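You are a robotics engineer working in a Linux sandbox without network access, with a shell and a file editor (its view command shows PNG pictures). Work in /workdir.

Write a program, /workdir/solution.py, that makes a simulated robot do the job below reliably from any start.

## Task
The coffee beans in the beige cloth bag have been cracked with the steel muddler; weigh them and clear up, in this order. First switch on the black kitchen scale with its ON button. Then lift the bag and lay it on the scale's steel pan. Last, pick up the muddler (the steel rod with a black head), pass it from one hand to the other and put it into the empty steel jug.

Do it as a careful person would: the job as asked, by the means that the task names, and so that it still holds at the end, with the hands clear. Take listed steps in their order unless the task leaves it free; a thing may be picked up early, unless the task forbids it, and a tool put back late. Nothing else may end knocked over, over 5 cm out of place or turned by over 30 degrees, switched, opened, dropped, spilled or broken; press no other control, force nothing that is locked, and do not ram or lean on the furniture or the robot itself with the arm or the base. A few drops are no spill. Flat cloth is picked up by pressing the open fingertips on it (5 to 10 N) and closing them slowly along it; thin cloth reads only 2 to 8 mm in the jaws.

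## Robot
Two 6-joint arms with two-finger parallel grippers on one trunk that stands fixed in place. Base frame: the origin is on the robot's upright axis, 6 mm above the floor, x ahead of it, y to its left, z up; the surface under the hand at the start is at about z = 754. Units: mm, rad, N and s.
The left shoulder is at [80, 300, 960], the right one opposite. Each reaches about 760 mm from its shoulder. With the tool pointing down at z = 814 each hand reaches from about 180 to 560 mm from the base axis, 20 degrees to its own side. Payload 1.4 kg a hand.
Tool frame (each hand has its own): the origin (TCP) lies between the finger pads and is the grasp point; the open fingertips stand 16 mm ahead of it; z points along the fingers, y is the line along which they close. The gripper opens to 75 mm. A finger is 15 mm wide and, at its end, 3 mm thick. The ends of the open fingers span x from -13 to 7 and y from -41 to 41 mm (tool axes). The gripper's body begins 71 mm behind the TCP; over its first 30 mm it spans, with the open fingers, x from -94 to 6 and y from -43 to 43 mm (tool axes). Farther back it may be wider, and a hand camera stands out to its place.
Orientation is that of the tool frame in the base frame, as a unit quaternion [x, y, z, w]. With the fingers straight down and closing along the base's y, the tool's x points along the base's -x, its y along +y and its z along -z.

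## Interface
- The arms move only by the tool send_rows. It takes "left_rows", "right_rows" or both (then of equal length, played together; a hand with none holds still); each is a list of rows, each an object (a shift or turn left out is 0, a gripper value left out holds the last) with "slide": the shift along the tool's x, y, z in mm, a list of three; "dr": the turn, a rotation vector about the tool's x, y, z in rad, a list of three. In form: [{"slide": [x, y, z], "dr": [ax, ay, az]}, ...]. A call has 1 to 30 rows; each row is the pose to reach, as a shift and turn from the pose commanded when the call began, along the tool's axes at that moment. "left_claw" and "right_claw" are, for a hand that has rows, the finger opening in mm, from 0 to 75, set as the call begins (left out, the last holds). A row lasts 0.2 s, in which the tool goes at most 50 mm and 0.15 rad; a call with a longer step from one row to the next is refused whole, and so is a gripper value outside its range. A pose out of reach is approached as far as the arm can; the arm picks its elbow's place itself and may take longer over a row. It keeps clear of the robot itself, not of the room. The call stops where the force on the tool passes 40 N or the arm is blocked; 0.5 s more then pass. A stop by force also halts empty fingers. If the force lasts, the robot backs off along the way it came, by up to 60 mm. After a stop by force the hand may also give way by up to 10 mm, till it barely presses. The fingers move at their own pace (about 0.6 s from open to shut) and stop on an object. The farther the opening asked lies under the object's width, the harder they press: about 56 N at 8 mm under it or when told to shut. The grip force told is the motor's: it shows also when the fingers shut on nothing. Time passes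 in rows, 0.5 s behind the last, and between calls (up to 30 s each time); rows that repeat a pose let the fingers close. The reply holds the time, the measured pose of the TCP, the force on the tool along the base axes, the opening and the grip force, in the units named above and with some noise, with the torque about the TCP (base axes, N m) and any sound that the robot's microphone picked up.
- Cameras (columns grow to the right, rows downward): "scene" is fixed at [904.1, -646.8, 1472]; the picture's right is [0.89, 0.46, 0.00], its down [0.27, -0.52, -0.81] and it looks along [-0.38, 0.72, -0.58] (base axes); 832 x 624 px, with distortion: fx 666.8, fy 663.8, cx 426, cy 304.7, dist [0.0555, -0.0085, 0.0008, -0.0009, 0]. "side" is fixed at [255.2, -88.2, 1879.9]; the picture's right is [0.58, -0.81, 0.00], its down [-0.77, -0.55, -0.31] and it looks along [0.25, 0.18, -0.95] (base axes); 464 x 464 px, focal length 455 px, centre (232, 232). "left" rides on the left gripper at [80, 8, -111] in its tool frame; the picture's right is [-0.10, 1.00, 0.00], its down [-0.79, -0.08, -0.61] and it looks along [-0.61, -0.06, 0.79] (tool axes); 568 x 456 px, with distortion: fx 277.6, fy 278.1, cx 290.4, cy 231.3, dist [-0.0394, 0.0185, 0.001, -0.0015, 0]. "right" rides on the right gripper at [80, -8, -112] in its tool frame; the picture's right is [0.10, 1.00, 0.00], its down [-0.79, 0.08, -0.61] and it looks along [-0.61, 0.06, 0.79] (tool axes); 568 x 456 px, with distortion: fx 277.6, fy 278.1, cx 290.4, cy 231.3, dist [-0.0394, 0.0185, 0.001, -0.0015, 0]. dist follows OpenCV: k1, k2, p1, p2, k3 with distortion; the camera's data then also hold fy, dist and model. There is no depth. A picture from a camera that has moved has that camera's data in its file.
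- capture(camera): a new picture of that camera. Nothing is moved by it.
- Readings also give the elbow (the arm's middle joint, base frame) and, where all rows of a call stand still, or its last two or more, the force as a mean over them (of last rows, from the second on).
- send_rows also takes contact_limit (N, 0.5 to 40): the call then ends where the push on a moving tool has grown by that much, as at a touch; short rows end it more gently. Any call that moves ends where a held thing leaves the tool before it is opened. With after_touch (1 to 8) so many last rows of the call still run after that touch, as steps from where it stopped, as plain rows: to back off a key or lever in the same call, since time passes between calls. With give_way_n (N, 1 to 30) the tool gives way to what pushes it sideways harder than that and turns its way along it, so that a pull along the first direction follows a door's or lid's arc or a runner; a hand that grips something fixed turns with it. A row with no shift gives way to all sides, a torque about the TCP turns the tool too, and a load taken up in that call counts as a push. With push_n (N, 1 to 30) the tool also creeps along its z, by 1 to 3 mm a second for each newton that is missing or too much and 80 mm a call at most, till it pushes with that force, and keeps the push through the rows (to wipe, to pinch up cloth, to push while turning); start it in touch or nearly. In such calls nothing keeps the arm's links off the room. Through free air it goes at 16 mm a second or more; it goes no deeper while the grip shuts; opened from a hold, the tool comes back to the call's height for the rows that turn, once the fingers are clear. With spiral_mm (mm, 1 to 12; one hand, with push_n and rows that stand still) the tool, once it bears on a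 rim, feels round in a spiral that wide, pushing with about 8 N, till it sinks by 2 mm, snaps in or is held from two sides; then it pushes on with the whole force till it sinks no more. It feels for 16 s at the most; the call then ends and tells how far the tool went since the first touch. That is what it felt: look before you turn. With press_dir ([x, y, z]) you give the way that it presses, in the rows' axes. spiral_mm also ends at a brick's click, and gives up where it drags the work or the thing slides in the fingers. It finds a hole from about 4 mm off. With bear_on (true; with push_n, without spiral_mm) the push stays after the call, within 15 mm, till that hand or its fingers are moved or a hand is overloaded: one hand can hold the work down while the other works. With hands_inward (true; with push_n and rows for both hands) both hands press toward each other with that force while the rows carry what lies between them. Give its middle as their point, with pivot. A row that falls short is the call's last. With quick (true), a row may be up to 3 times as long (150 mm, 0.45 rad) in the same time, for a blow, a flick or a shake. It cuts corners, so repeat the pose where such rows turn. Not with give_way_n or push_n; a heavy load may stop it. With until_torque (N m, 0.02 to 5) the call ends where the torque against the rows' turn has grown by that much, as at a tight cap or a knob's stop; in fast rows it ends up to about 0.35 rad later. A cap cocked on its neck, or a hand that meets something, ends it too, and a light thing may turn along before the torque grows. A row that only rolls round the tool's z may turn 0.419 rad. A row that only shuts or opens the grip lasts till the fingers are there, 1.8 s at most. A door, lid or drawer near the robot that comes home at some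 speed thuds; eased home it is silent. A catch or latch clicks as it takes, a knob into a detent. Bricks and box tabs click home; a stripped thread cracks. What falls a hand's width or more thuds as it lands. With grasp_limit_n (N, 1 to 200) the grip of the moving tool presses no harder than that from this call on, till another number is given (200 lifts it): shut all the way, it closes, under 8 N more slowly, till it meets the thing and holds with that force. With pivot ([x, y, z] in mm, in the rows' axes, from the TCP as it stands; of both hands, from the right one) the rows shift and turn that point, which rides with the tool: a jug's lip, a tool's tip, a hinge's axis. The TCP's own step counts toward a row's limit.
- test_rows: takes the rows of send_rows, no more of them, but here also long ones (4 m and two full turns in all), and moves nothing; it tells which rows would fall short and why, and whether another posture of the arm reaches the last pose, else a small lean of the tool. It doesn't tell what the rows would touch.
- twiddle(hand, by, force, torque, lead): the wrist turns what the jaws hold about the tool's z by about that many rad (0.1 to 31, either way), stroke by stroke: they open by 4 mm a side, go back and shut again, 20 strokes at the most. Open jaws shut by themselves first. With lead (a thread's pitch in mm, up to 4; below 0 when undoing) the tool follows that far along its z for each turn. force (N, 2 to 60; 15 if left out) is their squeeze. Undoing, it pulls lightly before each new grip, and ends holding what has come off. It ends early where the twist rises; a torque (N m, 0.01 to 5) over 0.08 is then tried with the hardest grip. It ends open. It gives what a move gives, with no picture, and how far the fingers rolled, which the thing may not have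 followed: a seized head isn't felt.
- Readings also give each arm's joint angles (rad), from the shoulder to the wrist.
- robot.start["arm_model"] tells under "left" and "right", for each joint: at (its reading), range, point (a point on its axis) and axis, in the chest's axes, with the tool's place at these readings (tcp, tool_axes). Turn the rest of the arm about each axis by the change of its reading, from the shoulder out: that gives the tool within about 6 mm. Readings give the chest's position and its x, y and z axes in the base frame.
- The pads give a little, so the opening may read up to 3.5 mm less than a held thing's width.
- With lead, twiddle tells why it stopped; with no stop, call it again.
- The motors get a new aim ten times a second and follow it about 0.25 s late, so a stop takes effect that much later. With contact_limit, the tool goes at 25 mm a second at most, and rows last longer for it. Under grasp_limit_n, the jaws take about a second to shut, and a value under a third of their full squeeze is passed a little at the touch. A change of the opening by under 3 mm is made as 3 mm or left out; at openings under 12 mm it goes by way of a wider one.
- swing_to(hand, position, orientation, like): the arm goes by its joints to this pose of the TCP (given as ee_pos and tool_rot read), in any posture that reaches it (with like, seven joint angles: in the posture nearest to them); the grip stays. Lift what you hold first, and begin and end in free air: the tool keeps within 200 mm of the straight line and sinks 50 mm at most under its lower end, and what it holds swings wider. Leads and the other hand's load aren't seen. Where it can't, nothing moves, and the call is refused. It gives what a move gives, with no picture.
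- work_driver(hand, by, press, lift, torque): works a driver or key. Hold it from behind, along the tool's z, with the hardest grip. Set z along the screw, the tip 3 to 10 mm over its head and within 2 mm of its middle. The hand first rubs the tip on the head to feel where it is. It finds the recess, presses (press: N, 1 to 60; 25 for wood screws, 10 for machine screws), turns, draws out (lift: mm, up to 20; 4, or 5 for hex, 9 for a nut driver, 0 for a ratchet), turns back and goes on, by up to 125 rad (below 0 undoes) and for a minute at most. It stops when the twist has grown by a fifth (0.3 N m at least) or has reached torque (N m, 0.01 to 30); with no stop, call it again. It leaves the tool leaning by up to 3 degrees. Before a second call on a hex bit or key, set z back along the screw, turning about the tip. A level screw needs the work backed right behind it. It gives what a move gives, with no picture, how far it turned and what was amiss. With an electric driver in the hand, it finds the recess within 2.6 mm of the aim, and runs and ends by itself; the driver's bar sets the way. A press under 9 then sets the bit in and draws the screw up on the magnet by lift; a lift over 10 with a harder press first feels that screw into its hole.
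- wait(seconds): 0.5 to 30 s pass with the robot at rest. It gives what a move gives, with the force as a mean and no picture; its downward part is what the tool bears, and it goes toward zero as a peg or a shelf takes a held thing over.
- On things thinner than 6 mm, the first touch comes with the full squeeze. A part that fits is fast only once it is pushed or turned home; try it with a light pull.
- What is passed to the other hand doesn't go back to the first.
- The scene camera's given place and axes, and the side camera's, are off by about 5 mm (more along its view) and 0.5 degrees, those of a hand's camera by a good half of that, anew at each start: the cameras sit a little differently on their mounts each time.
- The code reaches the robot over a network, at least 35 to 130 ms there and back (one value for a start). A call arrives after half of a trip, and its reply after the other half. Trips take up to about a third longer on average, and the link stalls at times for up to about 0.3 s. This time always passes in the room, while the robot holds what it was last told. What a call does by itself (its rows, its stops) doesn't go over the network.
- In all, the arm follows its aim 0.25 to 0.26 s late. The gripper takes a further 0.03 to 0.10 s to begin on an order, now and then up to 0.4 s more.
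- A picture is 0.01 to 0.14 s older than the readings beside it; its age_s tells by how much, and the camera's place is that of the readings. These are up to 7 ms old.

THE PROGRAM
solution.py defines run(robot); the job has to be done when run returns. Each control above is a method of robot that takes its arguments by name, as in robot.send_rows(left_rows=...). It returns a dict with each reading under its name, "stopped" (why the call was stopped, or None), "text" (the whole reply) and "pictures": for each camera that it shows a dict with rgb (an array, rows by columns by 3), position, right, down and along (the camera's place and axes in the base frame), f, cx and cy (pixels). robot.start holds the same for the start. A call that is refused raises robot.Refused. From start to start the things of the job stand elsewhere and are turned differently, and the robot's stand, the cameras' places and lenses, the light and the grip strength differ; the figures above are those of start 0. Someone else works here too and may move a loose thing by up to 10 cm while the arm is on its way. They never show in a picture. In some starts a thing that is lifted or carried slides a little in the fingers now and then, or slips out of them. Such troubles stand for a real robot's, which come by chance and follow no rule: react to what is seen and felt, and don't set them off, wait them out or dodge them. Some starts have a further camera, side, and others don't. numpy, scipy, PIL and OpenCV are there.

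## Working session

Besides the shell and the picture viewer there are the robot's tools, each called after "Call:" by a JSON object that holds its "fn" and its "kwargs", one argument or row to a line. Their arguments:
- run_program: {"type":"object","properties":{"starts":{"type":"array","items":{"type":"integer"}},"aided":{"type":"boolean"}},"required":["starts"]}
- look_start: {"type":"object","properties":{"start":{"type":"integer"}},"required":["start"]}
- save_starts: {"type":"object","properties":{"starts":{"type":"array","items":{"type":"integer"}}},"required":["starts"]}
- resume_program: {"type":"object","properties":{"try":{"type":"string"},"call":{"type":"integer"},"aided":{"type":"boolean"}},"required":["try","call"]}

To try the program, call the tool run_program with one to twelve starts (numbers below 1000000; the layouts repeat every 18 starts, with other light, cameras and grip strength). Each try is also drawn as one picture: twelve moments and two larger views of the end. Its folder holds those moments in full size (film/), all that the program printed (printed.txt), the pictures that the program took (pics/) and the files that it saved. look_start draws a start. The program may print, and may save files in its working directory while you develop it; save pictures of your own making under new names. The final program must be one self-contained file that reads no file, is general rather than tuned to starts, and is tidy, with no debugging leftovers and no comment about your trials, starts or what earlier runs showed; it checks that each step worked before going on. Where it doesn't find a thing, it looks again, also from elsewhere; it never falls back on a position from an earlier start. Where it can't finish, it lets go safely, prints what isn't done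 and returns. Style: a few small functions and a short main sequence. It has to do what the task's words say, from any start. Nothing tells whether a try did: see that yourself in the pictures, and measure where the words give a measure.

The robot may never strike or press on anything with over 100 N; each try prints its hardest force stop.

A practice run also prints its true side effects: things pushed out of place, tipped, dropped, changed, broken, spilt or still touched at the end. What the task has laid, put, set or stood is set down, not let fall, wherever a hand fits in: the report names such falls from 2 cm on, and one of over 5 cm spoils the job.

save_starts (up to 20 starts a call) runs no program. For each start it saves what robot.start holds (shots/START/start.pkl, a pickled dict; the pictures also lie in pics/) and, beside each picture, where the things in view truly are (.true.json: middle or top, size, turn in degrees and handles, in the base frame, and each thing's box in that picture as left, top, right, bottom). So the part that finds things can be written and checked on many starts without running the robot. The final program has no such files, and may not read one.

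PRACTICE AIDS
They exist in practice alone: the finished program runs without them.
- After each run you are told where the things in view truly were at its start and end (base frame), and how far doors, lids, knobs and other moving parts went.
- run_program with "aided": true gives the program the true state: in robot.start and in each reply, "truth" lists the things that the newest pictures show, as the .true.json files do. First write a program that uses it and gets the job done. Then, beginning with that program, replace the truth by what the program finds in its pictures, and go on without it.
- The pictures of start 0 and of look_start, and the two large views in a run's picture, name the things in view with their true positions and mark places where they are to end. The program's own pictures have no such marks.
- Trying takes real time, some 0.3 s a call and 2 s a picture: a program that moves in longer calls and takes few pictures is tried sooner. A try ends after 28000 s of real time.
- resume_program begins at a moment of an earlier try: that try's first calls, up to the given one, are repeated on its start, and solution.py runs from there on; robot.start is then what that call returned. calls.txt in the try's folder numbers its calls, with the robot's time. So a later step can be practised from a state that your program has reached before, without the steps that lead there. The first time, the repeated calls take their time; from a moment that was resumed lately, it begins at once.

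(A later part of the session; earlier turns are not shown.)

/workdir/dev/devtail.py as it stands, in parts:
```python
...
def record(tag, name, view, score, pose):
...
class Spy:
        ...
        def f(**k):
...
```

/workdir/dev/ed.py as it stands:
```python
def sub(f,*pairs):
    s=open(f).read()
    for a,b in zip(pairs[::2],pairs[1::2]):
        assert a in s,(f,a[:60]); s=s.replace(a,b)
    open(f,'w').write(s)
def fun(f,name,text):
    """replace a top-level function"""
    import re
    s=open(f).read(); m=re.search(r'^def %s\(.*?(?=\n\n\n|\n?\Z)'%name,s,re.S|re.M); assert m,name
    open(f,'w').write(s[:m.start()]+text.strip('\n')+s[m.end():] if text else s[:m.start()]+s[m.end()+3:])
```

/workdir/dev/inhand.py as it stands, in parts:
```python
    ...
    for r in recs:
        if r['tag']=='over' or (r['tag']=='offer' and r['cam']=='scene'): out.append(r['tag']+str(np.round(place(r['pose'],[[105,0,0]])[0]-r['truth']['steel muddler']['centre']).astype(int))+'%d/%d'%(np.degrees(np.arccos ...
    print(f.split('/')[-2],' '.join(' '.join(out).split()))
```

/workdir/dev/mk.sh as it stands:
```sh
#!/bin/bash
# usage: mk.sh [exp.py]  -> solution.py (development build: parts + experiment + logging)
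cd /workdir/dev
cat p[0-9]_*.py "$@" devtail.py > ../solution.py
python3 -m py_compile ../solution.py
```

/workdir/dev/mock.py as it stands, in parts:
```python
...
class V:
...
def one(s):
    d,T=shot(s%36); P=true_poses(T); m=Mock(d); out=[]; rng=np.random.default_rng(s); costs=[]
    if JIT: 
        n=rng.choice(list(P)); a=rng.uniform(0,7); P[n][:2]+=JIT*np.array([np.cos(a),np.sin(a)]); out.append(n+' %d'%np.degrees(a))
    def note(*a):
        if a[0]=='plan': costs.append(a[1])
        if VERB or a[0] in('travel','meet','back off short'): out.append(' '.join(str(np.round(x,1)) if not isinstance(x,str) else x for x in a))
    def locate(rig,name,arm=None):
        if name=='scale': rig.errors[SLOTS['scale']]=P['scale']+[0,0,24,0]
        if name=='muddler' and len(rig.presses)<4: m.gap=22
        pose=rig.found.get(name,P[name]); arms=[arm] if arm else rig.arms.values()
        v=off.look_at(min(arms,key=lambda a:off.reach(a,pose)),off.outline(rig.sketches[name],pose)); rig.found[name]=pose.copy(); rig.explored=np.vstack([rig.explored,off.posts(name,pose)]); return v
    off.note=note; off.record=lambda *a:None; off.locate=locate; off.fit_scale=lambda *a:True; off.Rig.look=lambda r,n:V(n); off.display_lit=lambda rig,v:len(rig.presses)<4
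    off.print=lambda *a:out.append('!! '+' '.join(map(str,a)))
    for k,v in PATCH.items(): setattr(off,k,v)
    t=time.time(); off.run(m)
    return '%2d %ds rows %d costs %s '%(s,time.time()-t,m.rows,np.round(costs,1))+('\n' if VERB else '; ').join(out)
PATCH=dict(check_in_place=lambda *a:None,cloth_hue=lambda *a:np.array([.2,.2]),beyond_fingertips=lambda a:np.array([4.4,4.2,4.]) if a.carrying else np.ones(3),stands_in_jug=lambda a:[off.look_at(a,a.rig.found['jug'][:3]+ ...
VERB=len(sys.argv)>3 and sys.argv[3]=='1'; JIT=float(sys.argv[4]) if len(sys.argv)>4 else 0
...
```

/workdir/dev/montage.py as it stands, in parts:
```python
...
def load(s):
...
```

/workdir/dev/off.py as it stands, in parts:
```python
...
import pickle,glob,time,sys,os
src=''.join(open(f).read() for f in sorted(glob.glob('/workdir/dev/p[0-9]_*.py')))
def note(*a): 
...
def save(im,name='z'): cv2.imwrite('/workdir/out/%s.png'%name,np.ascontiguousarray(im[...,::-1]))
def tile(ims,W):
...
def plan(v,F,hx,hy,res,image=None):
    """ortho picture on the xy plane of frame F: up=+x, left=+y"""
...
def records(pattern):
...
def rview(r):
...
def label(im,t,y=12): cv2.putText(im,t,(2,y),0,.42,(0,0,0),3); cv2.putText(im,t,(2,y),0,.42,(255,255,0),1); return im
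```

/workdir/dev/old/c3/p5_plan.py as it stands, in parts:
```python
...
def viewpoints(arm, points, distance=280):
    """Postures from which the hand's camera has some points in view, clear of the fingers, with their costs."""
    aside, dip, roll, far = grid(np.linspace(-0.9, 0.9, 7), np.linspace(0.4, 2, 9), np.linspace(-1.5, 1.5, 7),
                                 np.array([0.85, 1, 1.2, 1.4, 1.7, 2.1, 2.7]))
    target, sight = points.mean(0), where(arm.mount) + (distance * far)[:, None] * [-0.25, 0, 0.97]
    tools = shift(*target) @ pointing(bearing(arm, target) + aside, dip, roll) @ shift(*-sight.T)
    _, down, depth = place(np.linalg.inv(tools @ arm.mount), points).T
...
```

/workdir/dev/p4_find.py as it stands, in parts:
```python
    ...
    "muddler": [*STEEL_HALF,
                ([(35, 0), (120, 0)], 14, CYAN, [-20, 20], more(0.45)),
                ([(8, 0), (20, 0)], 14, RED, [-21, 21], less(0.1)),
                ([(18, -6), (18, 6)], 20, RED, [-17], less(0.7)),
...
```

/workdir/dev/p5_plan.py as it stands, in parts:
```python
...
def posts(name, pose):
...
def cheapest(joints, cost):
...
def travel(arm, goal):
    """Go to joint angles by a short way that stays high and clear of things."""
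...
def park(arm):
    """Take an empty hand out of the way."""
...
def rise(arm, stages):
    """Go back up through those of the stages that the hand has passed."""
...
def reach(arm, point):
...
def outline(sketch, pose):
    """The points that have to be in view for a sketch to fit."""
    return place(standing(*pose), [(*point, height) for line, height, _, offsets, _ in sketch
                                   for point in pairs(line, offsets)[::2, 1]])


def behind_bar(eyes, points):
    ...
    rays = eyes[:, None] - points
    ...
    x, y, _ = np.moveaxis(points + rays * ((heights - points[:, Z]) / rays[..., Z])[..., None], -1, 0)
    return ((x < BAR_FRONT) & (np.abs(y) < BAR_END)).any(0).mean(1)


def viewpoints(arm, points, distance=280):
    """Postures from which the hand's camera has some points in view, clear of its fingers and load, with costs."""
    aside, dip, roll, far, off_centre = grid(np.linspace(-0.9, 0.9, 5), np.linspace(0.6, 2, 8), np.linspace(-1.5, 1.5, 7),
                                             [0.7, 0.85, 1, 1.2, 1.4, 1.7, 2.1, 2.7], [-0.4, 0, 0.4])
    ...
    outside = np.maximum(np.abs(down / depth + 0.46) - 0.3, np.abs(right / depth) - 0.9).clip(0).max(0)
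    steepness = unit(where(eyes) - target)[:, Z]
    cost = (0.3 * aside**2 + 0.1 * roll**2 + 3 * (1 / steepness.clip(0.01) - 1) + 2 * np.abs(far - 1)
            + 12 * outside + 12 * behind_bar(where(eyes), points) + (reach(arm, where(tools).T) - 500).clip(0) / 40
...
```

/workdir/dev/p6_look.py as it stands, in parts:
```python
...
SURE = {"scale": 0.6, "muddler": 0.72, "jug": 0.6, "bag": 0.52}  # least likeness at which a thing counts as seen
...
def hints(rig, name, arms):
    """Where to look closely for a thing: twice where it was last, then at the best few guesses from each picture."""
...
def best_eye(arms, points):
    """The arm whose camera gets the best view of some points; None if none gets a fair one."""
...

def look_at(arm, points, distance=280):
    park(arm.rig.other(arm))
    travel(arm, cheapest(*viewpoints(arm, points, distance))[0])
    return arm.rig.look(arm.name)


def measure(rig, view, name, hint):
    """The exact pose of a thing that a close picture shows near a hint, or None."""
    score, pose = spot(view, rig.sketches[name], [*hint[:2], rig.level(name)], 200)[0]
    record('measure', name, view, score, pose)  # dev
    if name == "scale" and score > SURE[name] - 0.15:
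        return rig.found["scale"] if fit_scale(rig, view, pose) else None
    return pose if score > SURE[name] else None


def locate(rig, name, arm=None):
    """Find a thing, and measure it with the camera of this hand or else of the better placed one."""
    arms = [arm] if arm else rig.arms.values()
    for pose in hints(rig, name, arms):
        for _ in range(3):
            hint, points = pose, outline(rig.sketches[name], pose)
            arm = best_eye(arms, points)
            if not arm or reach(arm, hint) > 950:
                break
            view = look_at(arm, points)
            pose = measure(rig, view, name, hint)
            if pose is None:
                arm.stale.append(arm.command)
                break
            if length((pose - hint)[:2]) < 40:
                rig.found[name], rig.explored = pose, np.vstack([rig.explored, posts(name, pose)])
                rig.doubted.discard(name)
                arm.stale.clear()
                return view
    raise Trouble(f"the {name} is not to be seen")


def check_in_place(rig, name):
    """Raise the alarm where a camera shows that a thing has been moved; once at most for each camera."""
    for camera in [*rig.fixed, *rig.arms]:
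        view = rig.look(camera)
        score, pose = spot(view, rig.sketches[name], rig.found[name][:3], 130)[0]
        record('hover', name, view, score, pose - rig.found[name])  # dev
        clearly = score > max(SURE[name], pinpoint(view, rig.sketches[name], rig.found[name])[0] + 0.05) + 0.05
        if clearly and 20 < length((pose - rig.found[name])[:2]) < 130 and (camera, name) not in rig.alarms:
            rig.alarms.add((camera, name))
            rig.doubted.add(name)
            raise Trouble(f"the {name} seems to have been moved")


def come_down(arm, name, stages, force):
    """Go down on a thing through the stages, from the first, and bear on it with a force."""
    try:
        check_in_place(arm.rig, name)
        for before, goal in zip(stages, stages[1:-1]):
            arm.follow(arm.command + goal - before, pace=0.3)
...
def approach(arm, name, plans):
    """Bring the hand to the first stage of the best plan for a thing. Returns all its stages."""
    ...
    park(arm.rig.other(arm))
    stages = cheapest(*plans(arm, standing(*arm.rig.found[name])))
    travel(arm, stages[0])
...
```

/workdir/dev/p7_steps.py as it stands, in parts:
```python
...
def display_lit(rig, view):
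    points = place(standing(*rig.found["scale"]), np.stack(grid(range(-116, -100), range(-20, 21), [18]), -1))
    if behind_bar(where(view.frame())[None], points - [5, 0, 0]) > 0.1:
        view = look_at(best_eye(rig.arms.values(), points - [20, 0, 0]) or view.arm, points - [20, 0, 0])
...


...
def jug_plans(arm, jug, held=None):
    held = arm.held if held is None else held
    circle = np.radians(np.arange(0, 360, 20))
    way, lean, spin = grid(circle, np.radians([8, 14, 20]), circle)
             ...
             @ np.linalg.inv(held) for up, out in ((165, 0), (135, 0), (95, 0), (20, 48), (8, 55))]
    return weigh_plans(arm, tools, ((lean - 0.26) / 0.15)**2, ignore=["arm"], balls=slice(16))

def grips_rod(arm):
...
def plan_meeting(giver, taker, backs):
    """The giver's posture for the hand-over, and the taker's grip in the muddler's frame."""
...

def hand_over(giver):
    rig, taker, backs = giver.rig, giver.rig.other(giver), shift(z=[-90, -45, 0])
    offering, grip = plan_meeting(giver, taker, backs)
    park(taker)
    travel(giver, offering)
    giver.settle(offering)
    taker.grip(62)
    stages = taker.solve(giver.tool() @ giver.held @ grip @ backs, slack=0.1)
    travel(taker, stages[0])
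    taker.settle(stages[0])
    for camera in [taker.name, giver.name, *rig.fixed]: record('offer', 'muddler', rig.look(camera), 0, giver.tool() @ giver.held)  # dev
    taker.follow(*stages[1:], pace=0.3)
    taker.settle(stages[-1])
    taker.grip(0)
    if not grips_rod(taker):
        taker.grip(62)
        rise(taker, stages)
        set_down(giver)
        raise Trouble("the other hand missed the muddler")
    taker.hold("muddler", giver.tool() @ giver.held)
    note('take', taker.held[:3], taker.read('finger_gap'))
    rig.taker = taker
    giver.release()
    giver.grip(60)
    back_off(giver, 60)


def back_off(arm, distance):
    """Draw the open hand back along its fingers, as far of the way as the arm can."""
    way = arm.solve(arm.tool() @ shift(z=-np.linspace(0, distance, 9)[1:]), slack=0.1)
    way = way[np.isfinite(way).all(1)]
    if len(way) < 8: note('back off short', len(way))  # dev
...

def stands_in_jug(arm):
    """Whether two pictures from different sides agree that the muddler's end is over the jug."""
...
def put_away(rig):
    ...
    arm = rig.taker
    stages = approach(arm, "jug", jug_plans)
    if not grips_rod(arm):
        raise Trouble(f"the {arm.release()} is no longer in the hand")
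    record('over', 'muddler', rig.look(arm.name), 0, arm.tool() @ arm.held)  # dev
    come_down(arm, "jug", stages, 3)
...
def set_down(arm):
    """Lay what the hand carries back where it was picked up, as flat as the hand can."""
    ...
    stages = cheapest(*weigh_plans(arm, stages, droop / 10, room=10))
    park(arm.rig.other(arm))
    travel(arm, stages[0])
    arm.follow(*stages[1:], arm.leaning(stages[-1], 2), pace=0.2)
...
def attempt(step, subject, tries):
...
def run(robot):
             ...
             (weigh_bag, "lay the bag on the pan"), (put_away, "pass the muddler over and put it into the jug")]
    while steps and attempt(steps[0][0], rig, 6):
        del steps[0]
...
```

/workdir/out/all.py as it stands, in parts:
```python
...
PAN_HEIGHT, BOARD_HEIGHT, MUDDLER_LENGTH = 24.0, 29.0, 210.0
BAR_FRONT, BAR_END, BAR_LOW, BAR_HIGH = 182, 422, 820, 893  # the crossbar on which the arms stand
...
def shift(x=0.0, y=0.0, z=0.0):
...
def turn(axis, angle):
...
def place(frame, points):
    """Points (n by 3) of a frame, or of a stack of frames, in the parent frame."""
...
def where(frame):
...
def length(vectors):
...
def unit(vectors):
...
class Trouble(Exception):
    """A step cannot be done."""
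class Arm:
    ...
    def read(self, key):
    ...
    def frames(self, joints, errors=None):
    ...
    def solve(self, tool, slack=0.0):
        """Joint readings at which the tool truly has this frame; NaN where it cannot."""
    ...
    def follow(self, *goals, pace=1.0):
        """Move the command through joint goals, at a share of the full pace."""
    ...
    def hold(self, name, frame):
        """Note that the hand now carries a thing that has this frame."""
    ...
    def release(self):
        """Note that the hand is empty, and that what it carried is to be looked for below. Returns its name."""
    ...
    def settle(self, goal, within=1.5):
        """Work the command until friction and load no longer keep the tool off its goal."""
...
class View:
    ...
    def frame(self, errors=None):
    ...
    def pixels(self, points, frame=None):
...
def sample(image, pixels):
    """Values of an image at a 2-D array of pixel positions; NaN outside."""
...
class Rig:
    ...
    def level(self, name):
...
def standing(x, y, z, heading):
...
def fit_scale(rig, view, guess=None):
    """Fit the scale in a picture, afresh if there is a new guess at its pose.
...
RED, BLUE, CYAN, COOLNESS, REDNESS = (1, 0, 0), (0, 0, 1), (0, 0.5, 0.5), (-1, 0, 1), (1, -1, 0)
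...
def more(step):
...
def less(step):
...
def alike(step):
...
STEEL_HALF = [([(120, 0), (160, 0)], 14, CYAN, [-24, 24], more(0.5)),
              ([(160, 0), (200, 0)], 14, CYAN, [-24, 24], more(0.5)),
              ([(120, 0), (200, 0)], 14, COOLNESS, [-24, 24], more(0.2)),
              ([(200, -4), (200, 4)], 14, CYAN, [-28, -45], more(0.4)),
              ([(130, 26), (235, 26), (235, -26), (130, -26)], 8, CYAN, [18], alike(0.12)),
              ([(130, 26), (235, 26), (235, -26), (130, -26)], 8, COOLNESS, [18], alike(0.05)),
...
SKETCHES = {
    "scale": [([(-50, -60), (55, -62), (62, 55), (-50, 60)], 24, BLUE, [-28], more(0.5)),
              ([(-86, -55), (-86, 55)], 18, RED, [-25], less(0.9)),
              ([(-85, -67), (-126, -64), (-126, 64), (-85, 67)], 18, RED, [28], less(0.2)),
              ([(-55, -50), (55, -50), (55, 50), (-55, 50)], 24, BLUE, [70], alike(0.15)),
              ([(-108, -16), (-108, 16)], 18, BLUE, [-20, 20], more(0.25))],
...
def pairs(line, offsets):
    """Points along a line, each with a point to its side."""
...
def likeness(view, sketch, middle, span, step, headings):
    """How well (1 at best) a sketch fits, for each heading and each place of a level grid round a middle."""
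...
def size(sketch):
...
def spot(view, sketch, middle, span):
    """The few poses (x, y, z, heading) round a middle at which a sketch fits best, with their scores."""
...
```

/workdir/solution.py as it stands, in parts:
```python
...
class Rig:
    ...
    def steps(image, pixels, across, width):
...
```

```bash
cd /workdir/dev; export OMP_NUM_THREADS=1; grep "measure muddler" ../runs/022_start54/notes.txt | awk '$5>0.7' | tail -5; cat > /tmp/e.py <<'EOF'
from ed import *
fun('p6_look.py','measure','''
def measure(rig, view, name, hint):
    """The score and the exact pose of a thing that a close picture shows near a hint."""
    sketch = rig.sketches[name]
    score, pose = spot(view, sketch, [*hint[:2], rig.level(name)], max(200, size(sketch) + 60))[0]
    record('measure', name, view, score, pose)  # dev
    if name == "scale" and score > SURE[name] - 0.15:
        return (1, rig.found["scale"]) if fit_scale(rig, view, pose) else (0, pose)
    return score, pose
''')
fun('p6_look.py','locate','''
def locate(rig, name, arm=None):
    """Find a thing, and measure it with the camera of this hand or else of the better placed one.

    A middling likeness counts only where a look from another side agrees with it."""
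    arms = [arm] if arm else rig.arms.values()
    for pose in hints(rig, name, arms):
        for look in range(4):
            hint, points = pose, outline(rig.sketches[name], pose)
            arm = best_eye(arms, points)
            if not arm or reach(arm, hint) > 950:
                break
            view = look_at(arm, points)
            score, pose = measure(rig, view, name, hint)
            arm.stale.append(arm.command)
            if score < SURE[name]:
                break
            if length((pose - hint)[:2]) < (40 if score > SURE[name] + 0.12 else 12 if look else 0):
                rig.found[name], rig.explored = pose, np.vstack([rig.explored, posts(name, pose)])
                rig.doubted.discard(name)
                for arm in rig.arms.values():
                    arm.stale.clear()
                return view
    raise Trouble(f"the {name} is not to be seen")


def sight_rod(arm, view):
    """Correct the hold on the muddler by how far it has pivoted between the fingers, and return that angle.

    The mirror-like rod shows as a strip with edges at its sides, streaks along it and no edges across it."""
    pivots, grip = np.radians(np.arange(-22, 22.1, 0.5)), where(np.linalg.inv(arm.held))[X]
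    free = np.arange(grip + 30, MUDDLER_LENGTH - 15, 3) if grip < MUDDLER_LENGTH / 2 else np.arange(15, grip - 30, 3)
    axes = place(arm.tool() @ turn(Y, pivots) @ arm.held, where(shift(free)))[:, :, None]
    sideways = unit(np.cross(axes[:, -1:] - axes[:, :1], axes - where(view.frame())))
    image = cv2.GaussianBlur(view.image, (0, 0), 0.7)
    strips = np.array([sample(image, pixels) for pixels in view.pixels(axes + np.arange(-21, 22)[:, None] * sideways)])
    across, along = (step / (length(step) + 0.15)[..., None] for step in map(
        np.nan_to_num, (strips[:, :, 2:] - strips[:, :, :-2], np.diff(strips[:, :, 1:-1], axis=1))))
    offsets = np.arange(-7, 8)
    off_axis = np.abs(np.arange(-20, 21)[:, None] - offsets)
    edges = length(across).mean(1) @ np.exp(-(off_axis - 11.7)**2 / 2) / 4.9
    streaks = (length(across.mean(1)) - 1.5 * length(along).mean(1)) @ (off_axis < 14) / 27
    scores = (edges + streaks - offsets**2 / 1000).max(1)
    note('pivot', view.name, np.degrees(pivots[scores.argmax()]), scores.max(), scores[np.abs(pivots - pivots[scores.argmax()]) > 0.09].max())
    record('rod', 'muddler', view, 0, arm.tool() @ arm.held)  # dev
    pivot = pivots[scores.argmax()] if scores.max() > 0.2 else 0
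    arm.hold("muddler", arm.tool() @ turn(Y, pivot) @ arm.held)
    return pivot
''')
sub('p6_look.py','''def look_at(arm, points, distance=280):''','''def look_at(arm, points, *how):''','viewpoints(arm, points, distance))[0])','viewpoints(arm, points, *how))[0])',
'''    park(arm.rig.other(arm))
    stages = cheapest(*plans''','''    stages = cheapest(*plans''')
sub('p5_plan.py','def viewpoints(arm, points, distance=280):','def viewpoints(arm, points, distance=280, side=(0, 0, 1)):',
 'np.linspace(0.6, 2, 8)','np.linspace(0.4, 2, 9)','steepness = unit(where(eyes) - target)[:, Z]','facing = unit(where(eyes) - target) @ side','steepness.clip','facing.clip',
 'pairs(line, offsets)[::2, 1]','pairs(line, offsets).reshape(-1, 2)[::3]','(x < BAR_FRONT) & (np.abs(y) < BAR_END)','(x < BAR_FRONT + 5) & (np.abs(y) < BAR_END + 10)')
fun('p7_steps.py','hand_over','''
def hand_over(giver):
    rig, taker, backs = giver.rig, giver.rig.other(giver), shift(z=[-90, -45, 0])
    offering, grip = plan_meeting(giver, taker, backs)
    park(taker)
    travel(giver, offering)
    giver.settle(offering, within=4)
    taker.grip(62)
    travel(taker, taker.solve(giver.frames(offering)[-1] @ giver.held @ grip @ backs[0], slack=0.1))
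    pivot = sight_rod(giver, rig.look(taker.name))
    record('offer', 'muddler', rig.look(taker.name), 0, giver.tool() @ giver.held)  # dev
    stages = taker.solve(giver.tool() @ giver.held @ grip @ backs, slack=0.1)
    if abs(pivot) > 0.12 or np.isnan(stages).any():
        raise Trouble("the muddler has turned in the fingers")
    taker.settle(stages[0])
    taker.follow(*stages[1:], pace=0.3)
    taker.settle(stages[-1])
    taker.grip(0)
    if not grips_rod(taker):
        taker.grip(62)
        rise(taker, stages)
        set_down(giver)
        raise Trouble("the other hand missed the muddler")
    taker.hold("muddler", giver.tool() @ giver.held)
    note('take', taker.held[:3], taker.read('finger_gap'))
    rig.taker = taker
    giver.release()
    giver.grip(60)
    back_off(giver, 60)
    park(giver)
''')
sub('p7_steps.py','''    held = arm.held if held is None else held
''','''    """Ways into the jug for the muddler as it is held or, when planning ahead, as it would be."""
    held, ignore = (arm.held, []) if held is None else (held, ["arm"])
''','ignore=["arm"], balls=slice(16))','ignore=ignore, balls=slice(16))',
'''    stages = approach(arm, "jug", jug_plans)
    if not grips_rod(arm):
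        raise Trouble(f"the {arm.release()} is no longer in the hand")
''','''    approach(arm, "jug", jug_plans)
    watch_rod(arm)
    stages = approach(arm, "jug", jug_plans)
''','''def stands_in_jug(arm):''','''def watch_rod(arm):
    """Have the other hand's camera look from the side at how the muddler hangs over the jug."""
    other, tool = arm.rig.other(arm), arm.tool()
    if not grips_rod(arm):
        raise Trouble(f"the {arm.release()} is no longer in the hand")
    across = tool[:3, Y] * np.sign(tool[:3, Y] @ ([400, 300 * other.side, 1000] - where(tool)))
    points = np.vstack([place(tool, arm.load[:-1, :3]), outline(SKETCHES["jug"], arm.rig.found["jug"])[::8]])
    sight_rod(arm, look_at(other, points, 320, unit(across + [0, 0, 0.6])))


def stands_in_jug(arm):''', 'points - [5, 0, 0]) > 0.1','points) > 0.1')
sub('mock.py','PATCH=dict(','''def sight(arm,view):
    o=arm.rig.arms[view.name]; v=where(o.tool()@o.mount)-place(arm.tool()@arm.held,[[90,0,0]])[0]; off.print('view d%d face%d el%d'%(length(v),np.degrees(np.arcsin(abs(unit(v)@arm.tool()[:3,1]))),np.degrees(np.arcsin(unit(v)[2])))); return 0
PATCH=dict(sight_rod=sight,''',"in('travel','meet','back off short')","in('travel','back off short')","np.round(costs,1))","np.round(costs[12:],1))")
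sub('inhand.py',"(r['tag']=='offer' and r['cam']=='scene')","r['tag']=='offer'")
EOF
PYTHONPATH=. python3 /tmp/e.py;  python3 mock.py 0 18 | cut -c1-220
```

```text
293 measure muddler right 0.77 [548.64, -716.87, 754.12, 5.0]
333 measure muddler right 0.75 [543.79, -715.14, 754.12, 4.99]
371 measure muddler right 0.76 [543.52, -716.19, 754.12, 4.98]
408 measure muddler right 0.76 [542.7, -716.57, 754.12, 4.99]
447 measure muddler right 0.76 [543.47, -715.26, 754.12, 4.98]
 0 12s rows 980 costs [1.1 0.1 1.1 3.2 2.3 0.  1.4 1.1 0.7 1.1 0.1 0.  0.2 0.5 0.2 1.3 1.3] !! view d290 face26 el28; !! view d294 face68 el6; !! Done.
 1 13s rows 1006 costs [1.7 0.1 1.7 3.  1.6 0.  1.7 1.1 0.6 1.1 0.  0.  0.2 0.2 0.2 1.3 1.3] !! view d290 face26 el23; !! view d288 face79 el11; !! Done.
 2 12s rows 1032 costs [3.4 0.8 3.4 1.8 0.2 4.2 3.2 0.9 1.  0.9 0.6 0.5 0.  0.4 0.  1.5 1.5] !! view d263 face49 el32; !! view d279 face63 el29; !! Done.
 3 13s rows 991 costs [1.1 0.1 1.1 2.5 0.7 0.3 1.6 1.  0.7 1.  0.  0.  0.2 0.2 0.2 1.3 1.3] !! view d290 face26 el30; !! view d298 face73 el11; !! Done.
 4 12s rows 1023 costs [1.1 0.1 1.1 3.3 2.6 0.  1.3 1.  0.7 1.  0.  0.  0.3 0.3 0.3 1.4 1.4] !! view d290 face26 el30; !! view d277 face72 el18; !! Done.
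 5 13s rows 1095 costs [1.1 0.1 1.1 3.1 1.9 0.5 1.6 1.  0.7 1.  0.  0.  0.2 0.3 0.2 1.3 1.3] !! view d290 face26 el30; !! view d298 face74 el17; !! Done.
 6 12s rows 923 costs [1.9 0.1 1.9 2.4 0.6 0.6 2.1 1.2 0.8 1.2 3.9 2.4 0.1 0.2 0.1 1.5 1.5] !! view d278 face38 el37; !! view d299 face75 el11; !! Done.
 7 13s rows 971 costs [1.1 0.1 1.1 3.4 2.8 0.  1.6 1.  0.6 1.  0.  0.  0.2 0.3 0.2 1.3 1.3] !! view d289 face26 el30; !! view d283 face67 el18; !! Done.
 8 11s rows 909 costs [2.1 1.4 2.1 1.7 0.2 0.2 2.3 1.1 0.7 3.4 2.2 0.3 0.4 4.7 0.4 1.5 1.5] !! view d290 face26 el30; !! view d510 face28 el11; !! Done.
 9 12s rows 935 costs [1.6 0.1 1.6 2.5 0.6 0.7 1.8 0.9 1.2 0.9 0.7 0.6 0.  0.4 0.  1.7 1.7] !! view d264 face49 el32; !! view d283 face68 el18; !! Done.
10 12s rows 993 costs [1.3 0.1 1.3 3.  1.3 0.2 1.5 1.1 0.7 1.1 0.  0.  0.3 0.4 0.3 1.4 1.4] !! view d290 face26 el30; !! view d286 face68 el17; !! Done.
11 12s rows 1025 costs [1.3 0.1 1.3 2.7 0.9 0.1 1.7 0.9 0.8 0.9 1.5 1.  0.1 0.3 0.1 1.4 1.4] !! view d278 face38 el24; !! view d290 face69 el17; !! Done.
12 12s rows 931 costs [1.4 0.  1.4 3.1 1.6 0.  1.5 1.  0.7 1.  0.  0.  0.2 0.7 0.2 1.2 1.2] !! view d290 face26 el30; !! view d301 face73 el6; !! Done.
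13 12s rows 998 costs [1.1 0.1 1.1 3.1 1.6 0.  1.6 1.1 0.7 1.1 0.1 0.1 0.  2.  0.  1.4 1.4] !! view d278 face38 el18; !! view d431 face67 el-2; !! Done.
14 12s rows 950 costs [1.1 0.  1.1 3.1 1.4 0.  1.4 1.1 0.7 1.1 0.1 0.  0.3 0.4 0.3 1.3 1.3] !! view d290 face26 el28; !! view d287 face80 el6; !! Done.
15 12s rows 922 costs [1.2 0.  1.2 3.4 2.5 0.1 1.6 0.9 1.  0.9 0.2 0.4 0.2 0.4 0.2 1.5 1.5] !! view d278 face38 el20; !! view d283 face69 el11; !! Done.
16 12s rows 939 costs [1.7 0.1 1.7 2.5 0.8 0.2 1.9 0.9 2.5 0.9 0.1 0.4 0.  0.3 0.  2.5 2.5] !! view d246 face62 el23; !! view d279 face71 el11; !! Done.
17 12s rows 1015 costs [1.1 0.1 1.1 3.2 2.3 0.  1.4 1.5 0.7 1.5 0.1 0.  0.  0.8 0.  1.5 1.5] !! view d278 face38 el31; !! view d336 face66 el21; !! Done.
```

```bash
cd /workdir/dev; export OMP_NUM_THREADS=1; cat > g14.py <<'EOF'
from off import *
import off
def parts(v,p):
    off.PARTS=[]; likeness(v,SKETCHES['muddler'],p[:3],0,1.5,p[3:]); o=[x.item() for x in off.PARTS]; del off.PARTS; return ' '.join('%d'%(100*x) for x in o)
R=[r for r in records(sys.argv[1]) if r['tag']=='measure' and r['name']=='muddler']
for r in R: r['e']=length((place(standing(*r['pose']),[[105,0,0]])[0]-r['truth']['steel muddler']['centre'])[:2])
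F=sorted([r for r in R if r['e']>60],key=lambda r:-r['score']); T=sorted([r for r in R if r['e']<15],key=lambda r:r['score']); ims=[]
for r in F[:1]+F[5:8]+T[1:7]:
    v=rview(r); print(r['run'],round(r['score'],2),int(r['e']),parts(v,r['pose'])); ims.append(label(plan(v,standing(*r['pose'])@shift(105,0,14),150,60,.7),'%s %d'%(r['run'][9:],100*r['score'])))
save(tile(ims,10))
EOF
python3 g14.py '02[12]*'
```

```text
022_start54 0.77 1090 100 94 100 85 99 79 100 50 100 45 87
022_start54 0.63 783 62 72 61 74 28 60 94 64 100 61 49
022_start54 0.61 206 54 82 67 88 86 66 75 7 88 59 64
022_start54 0.59 690 100 90 9 60 52 99 99 48 63 86 43
021_start62 0.81 8 86 72 100 92 96 46 100 98 100 95 97
021_start62 0.82 8 87 70 100 87 96 50 100 98 100 100 93
021_start53 0.86 5 100 100 100 100 75 93 99 100 100 91 65
021_start53 0.87 4 100 100 100 100 75 94 98 100 100 94 65
021_start62 0.92 5 100 100 100 100 97 100 99 100 100 100 70
021_start62 0.92 3 100 100 100 100 97 100 100 100 100 100 66
```

View /workdir/out/z.png

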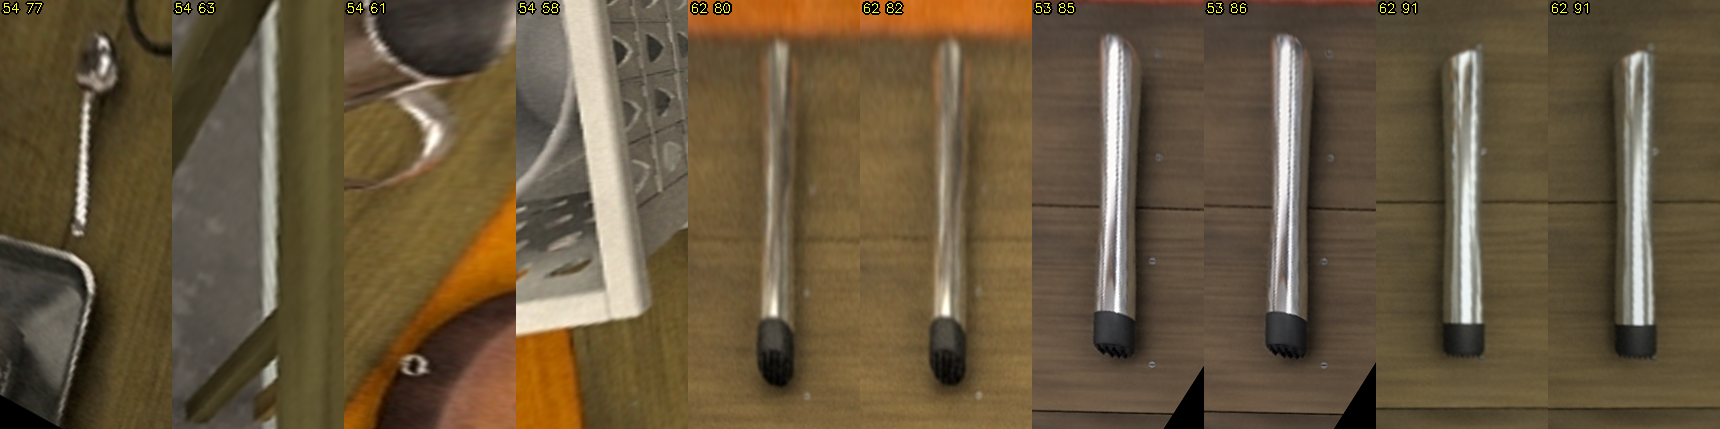

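```bash
cd /workdir/dev; export OMP_NUM_THREADS=1; cat > g15.py <<'EOF'
from off import *
from multiprocessing import Pool
cv2.setNumThreads(1)
R=[r for r in records('02[012]*') if r['tag']=='measure' and r['name']=='muddler']
err=lambda r,p:length((place(standing(*p),[[105,0,0]])[0]-r['truth']['steel muddler']['centre'])[:2])
seen=set(); Q=[]
for r in R:
    k=(r['run'],r['cam'],*np.round(where(r['frame'])/25))
    if k not in seen and r['score']>.45: seen.add(k); Q.append(r)
B=[([(33, 0), (75, 0)], 14, CYAN, [-20, 20], more(0.45)),([(75, 0), (120, 0)], 14, CYAN, [-20, 20], more(0.45)),([(18, -6), (18, 6)], 20, RED, [-17], less(0.7)),([(60, 21), (200, 21)], 8, CYAN, [-42, 16], alike(0.14))]
V={'now':SKETCHES['muddler'],
 'B':STEEL_HALF+B+[([(8, 0), (20, 0)], 14, RED, [-21, 21], less(0.1))],
 'AB':STEEL_HALF+B+[([(8, 0), (20, 0)], 14, RED, [-21, 21], less(0.1)),([(9,-6),(9,6)], 14, RED, [24], less(0.1))],
 'CB':STEEL_HALF+B+[([(8, 0), (20, 0)], 14, RED, [-21, 21], less(0.1)),([(8, 0), (20, 0)], 14, COOLNESS, [-21, 21], more(0.2))]}
def one(i):
    r=Q[i]; v=rview(r); return [(lambda b:(b[0],err(r,b[1])))(spot(v,S,r['pose'][:3],45)[0]) for S in V.values()]
with Pool(2) as p: O=np.array(p.map(one,range(len(Q))))
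for k,n in enumerate(V):
    t=sorted((s,e,r['run'][2]+r['run'][9:]) for r,(s,e) in zip(Q,O[:,k]) if e<15 and r['run'][2]!='0'); f=sorted([(s,e,r['run'][2]+r['run'][9:]) for r,(s,e) in zip(Q,O[:,k]) if e>=15],reverse=True)
    print(n,len(t),'true',*['%d(%s)'%(100*s,r) for s,e,r in t[:8]],'| false',len(f),*['%d/%d(%s)'%(100*s,e,r) for s,e,r in f[:9]])
EOF
python3 g15.py
```

```text
now 38 true 78(260) 80(162) 85(153) 86(153) 92(148) 92(162) 93(148) 94(148) | false 147 78/45(047) 78/36(254) 77/1090(254) 76/25(254) 75/31(047) 75/1089(254) 75/1087(254) 74/30(047) 68/30(047)
B 38 true 78(260) 81(162) 86(153) 87(153) 90(150) 92(162) 92(148) 94(148) | false 146 79/36(254) 76/31(047) 75/28(254) 74/30(047) 73/1087(254) 72/1086(254) 72/1086(254) 70/35(042) 69/30(047)
AB 37 true 82(162) 87(153) 87(153) 90(150) 92(162) 92(148) 93(148) 94(148) | false 147 79/36(254) 78/22(260) 77/31(047) 75/30(047) 74/27(254) 71/35(042) 71/32(047) 69/35(042) 67/1133(254)
CB 38 true 76(260) 78(260) 82(162) 87(153) 87(153) 90(150) 92(162) 92(148) | false 145 66/29(047) 66/28(047) 66/33(254) 64/29(254) 62/1134(254) 61/43(042) 60/31(047) 60/46(042) 60/1087(254)
```

```bash
cd /workdir/dev; cat > /tmp/e.py <<'EOF'
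from ed import *
sub('p4_find.py','''                ([(35, 0), (120, 0)], 14, CYAN, [-20, 20], more(0.45)),
''','''                ([(75, 0), (120, 0)], 14, CYAN, [-20, 20], more(0.45)),
                ([(33, 0), (75, 0)], 14, CYAN, [-20, 20], more(0.45)),
                ([(8, 0), (20, 0)], 14, COOLNESS, [-21, 21], more(0.2)),
''')
sub('p7_steps.py','attempt(steps[0][0], rig, 6)','attempt(steps[0][0], rig, 7)')
EOF
PYTHONPATH=. python3 /tmp/e.py; cat > final.py <<'EOF'
"""builds the final solution.py"""
import glob,re,py_compile
L=''.join(open(f).read() for f in sorted(glob.glob('/workdir/dev/p[0-9]_*.py'))).split('\n')
L=[l for l in L if not l.endswith('# dev') and not l.strip().startswith('note(')]
s=re.sub(r'\n{4,}','\n\n\n','\n'.join(L)).rstrip()+'\n'
assert 'note(' not in s and 'record(' not in s
open('/workdir/solution.py','w').write(s); py_compile.compile('/workdir/solution.py',doraise=True)
print(len(s.split('\n')),'lines; long:',[i+1 for i,l in enumerate(s.split('\n')) if len(l)>120])
EOF
python3 final.py; ./mk.sh
```

```text
1203 lines; long: [694]
```

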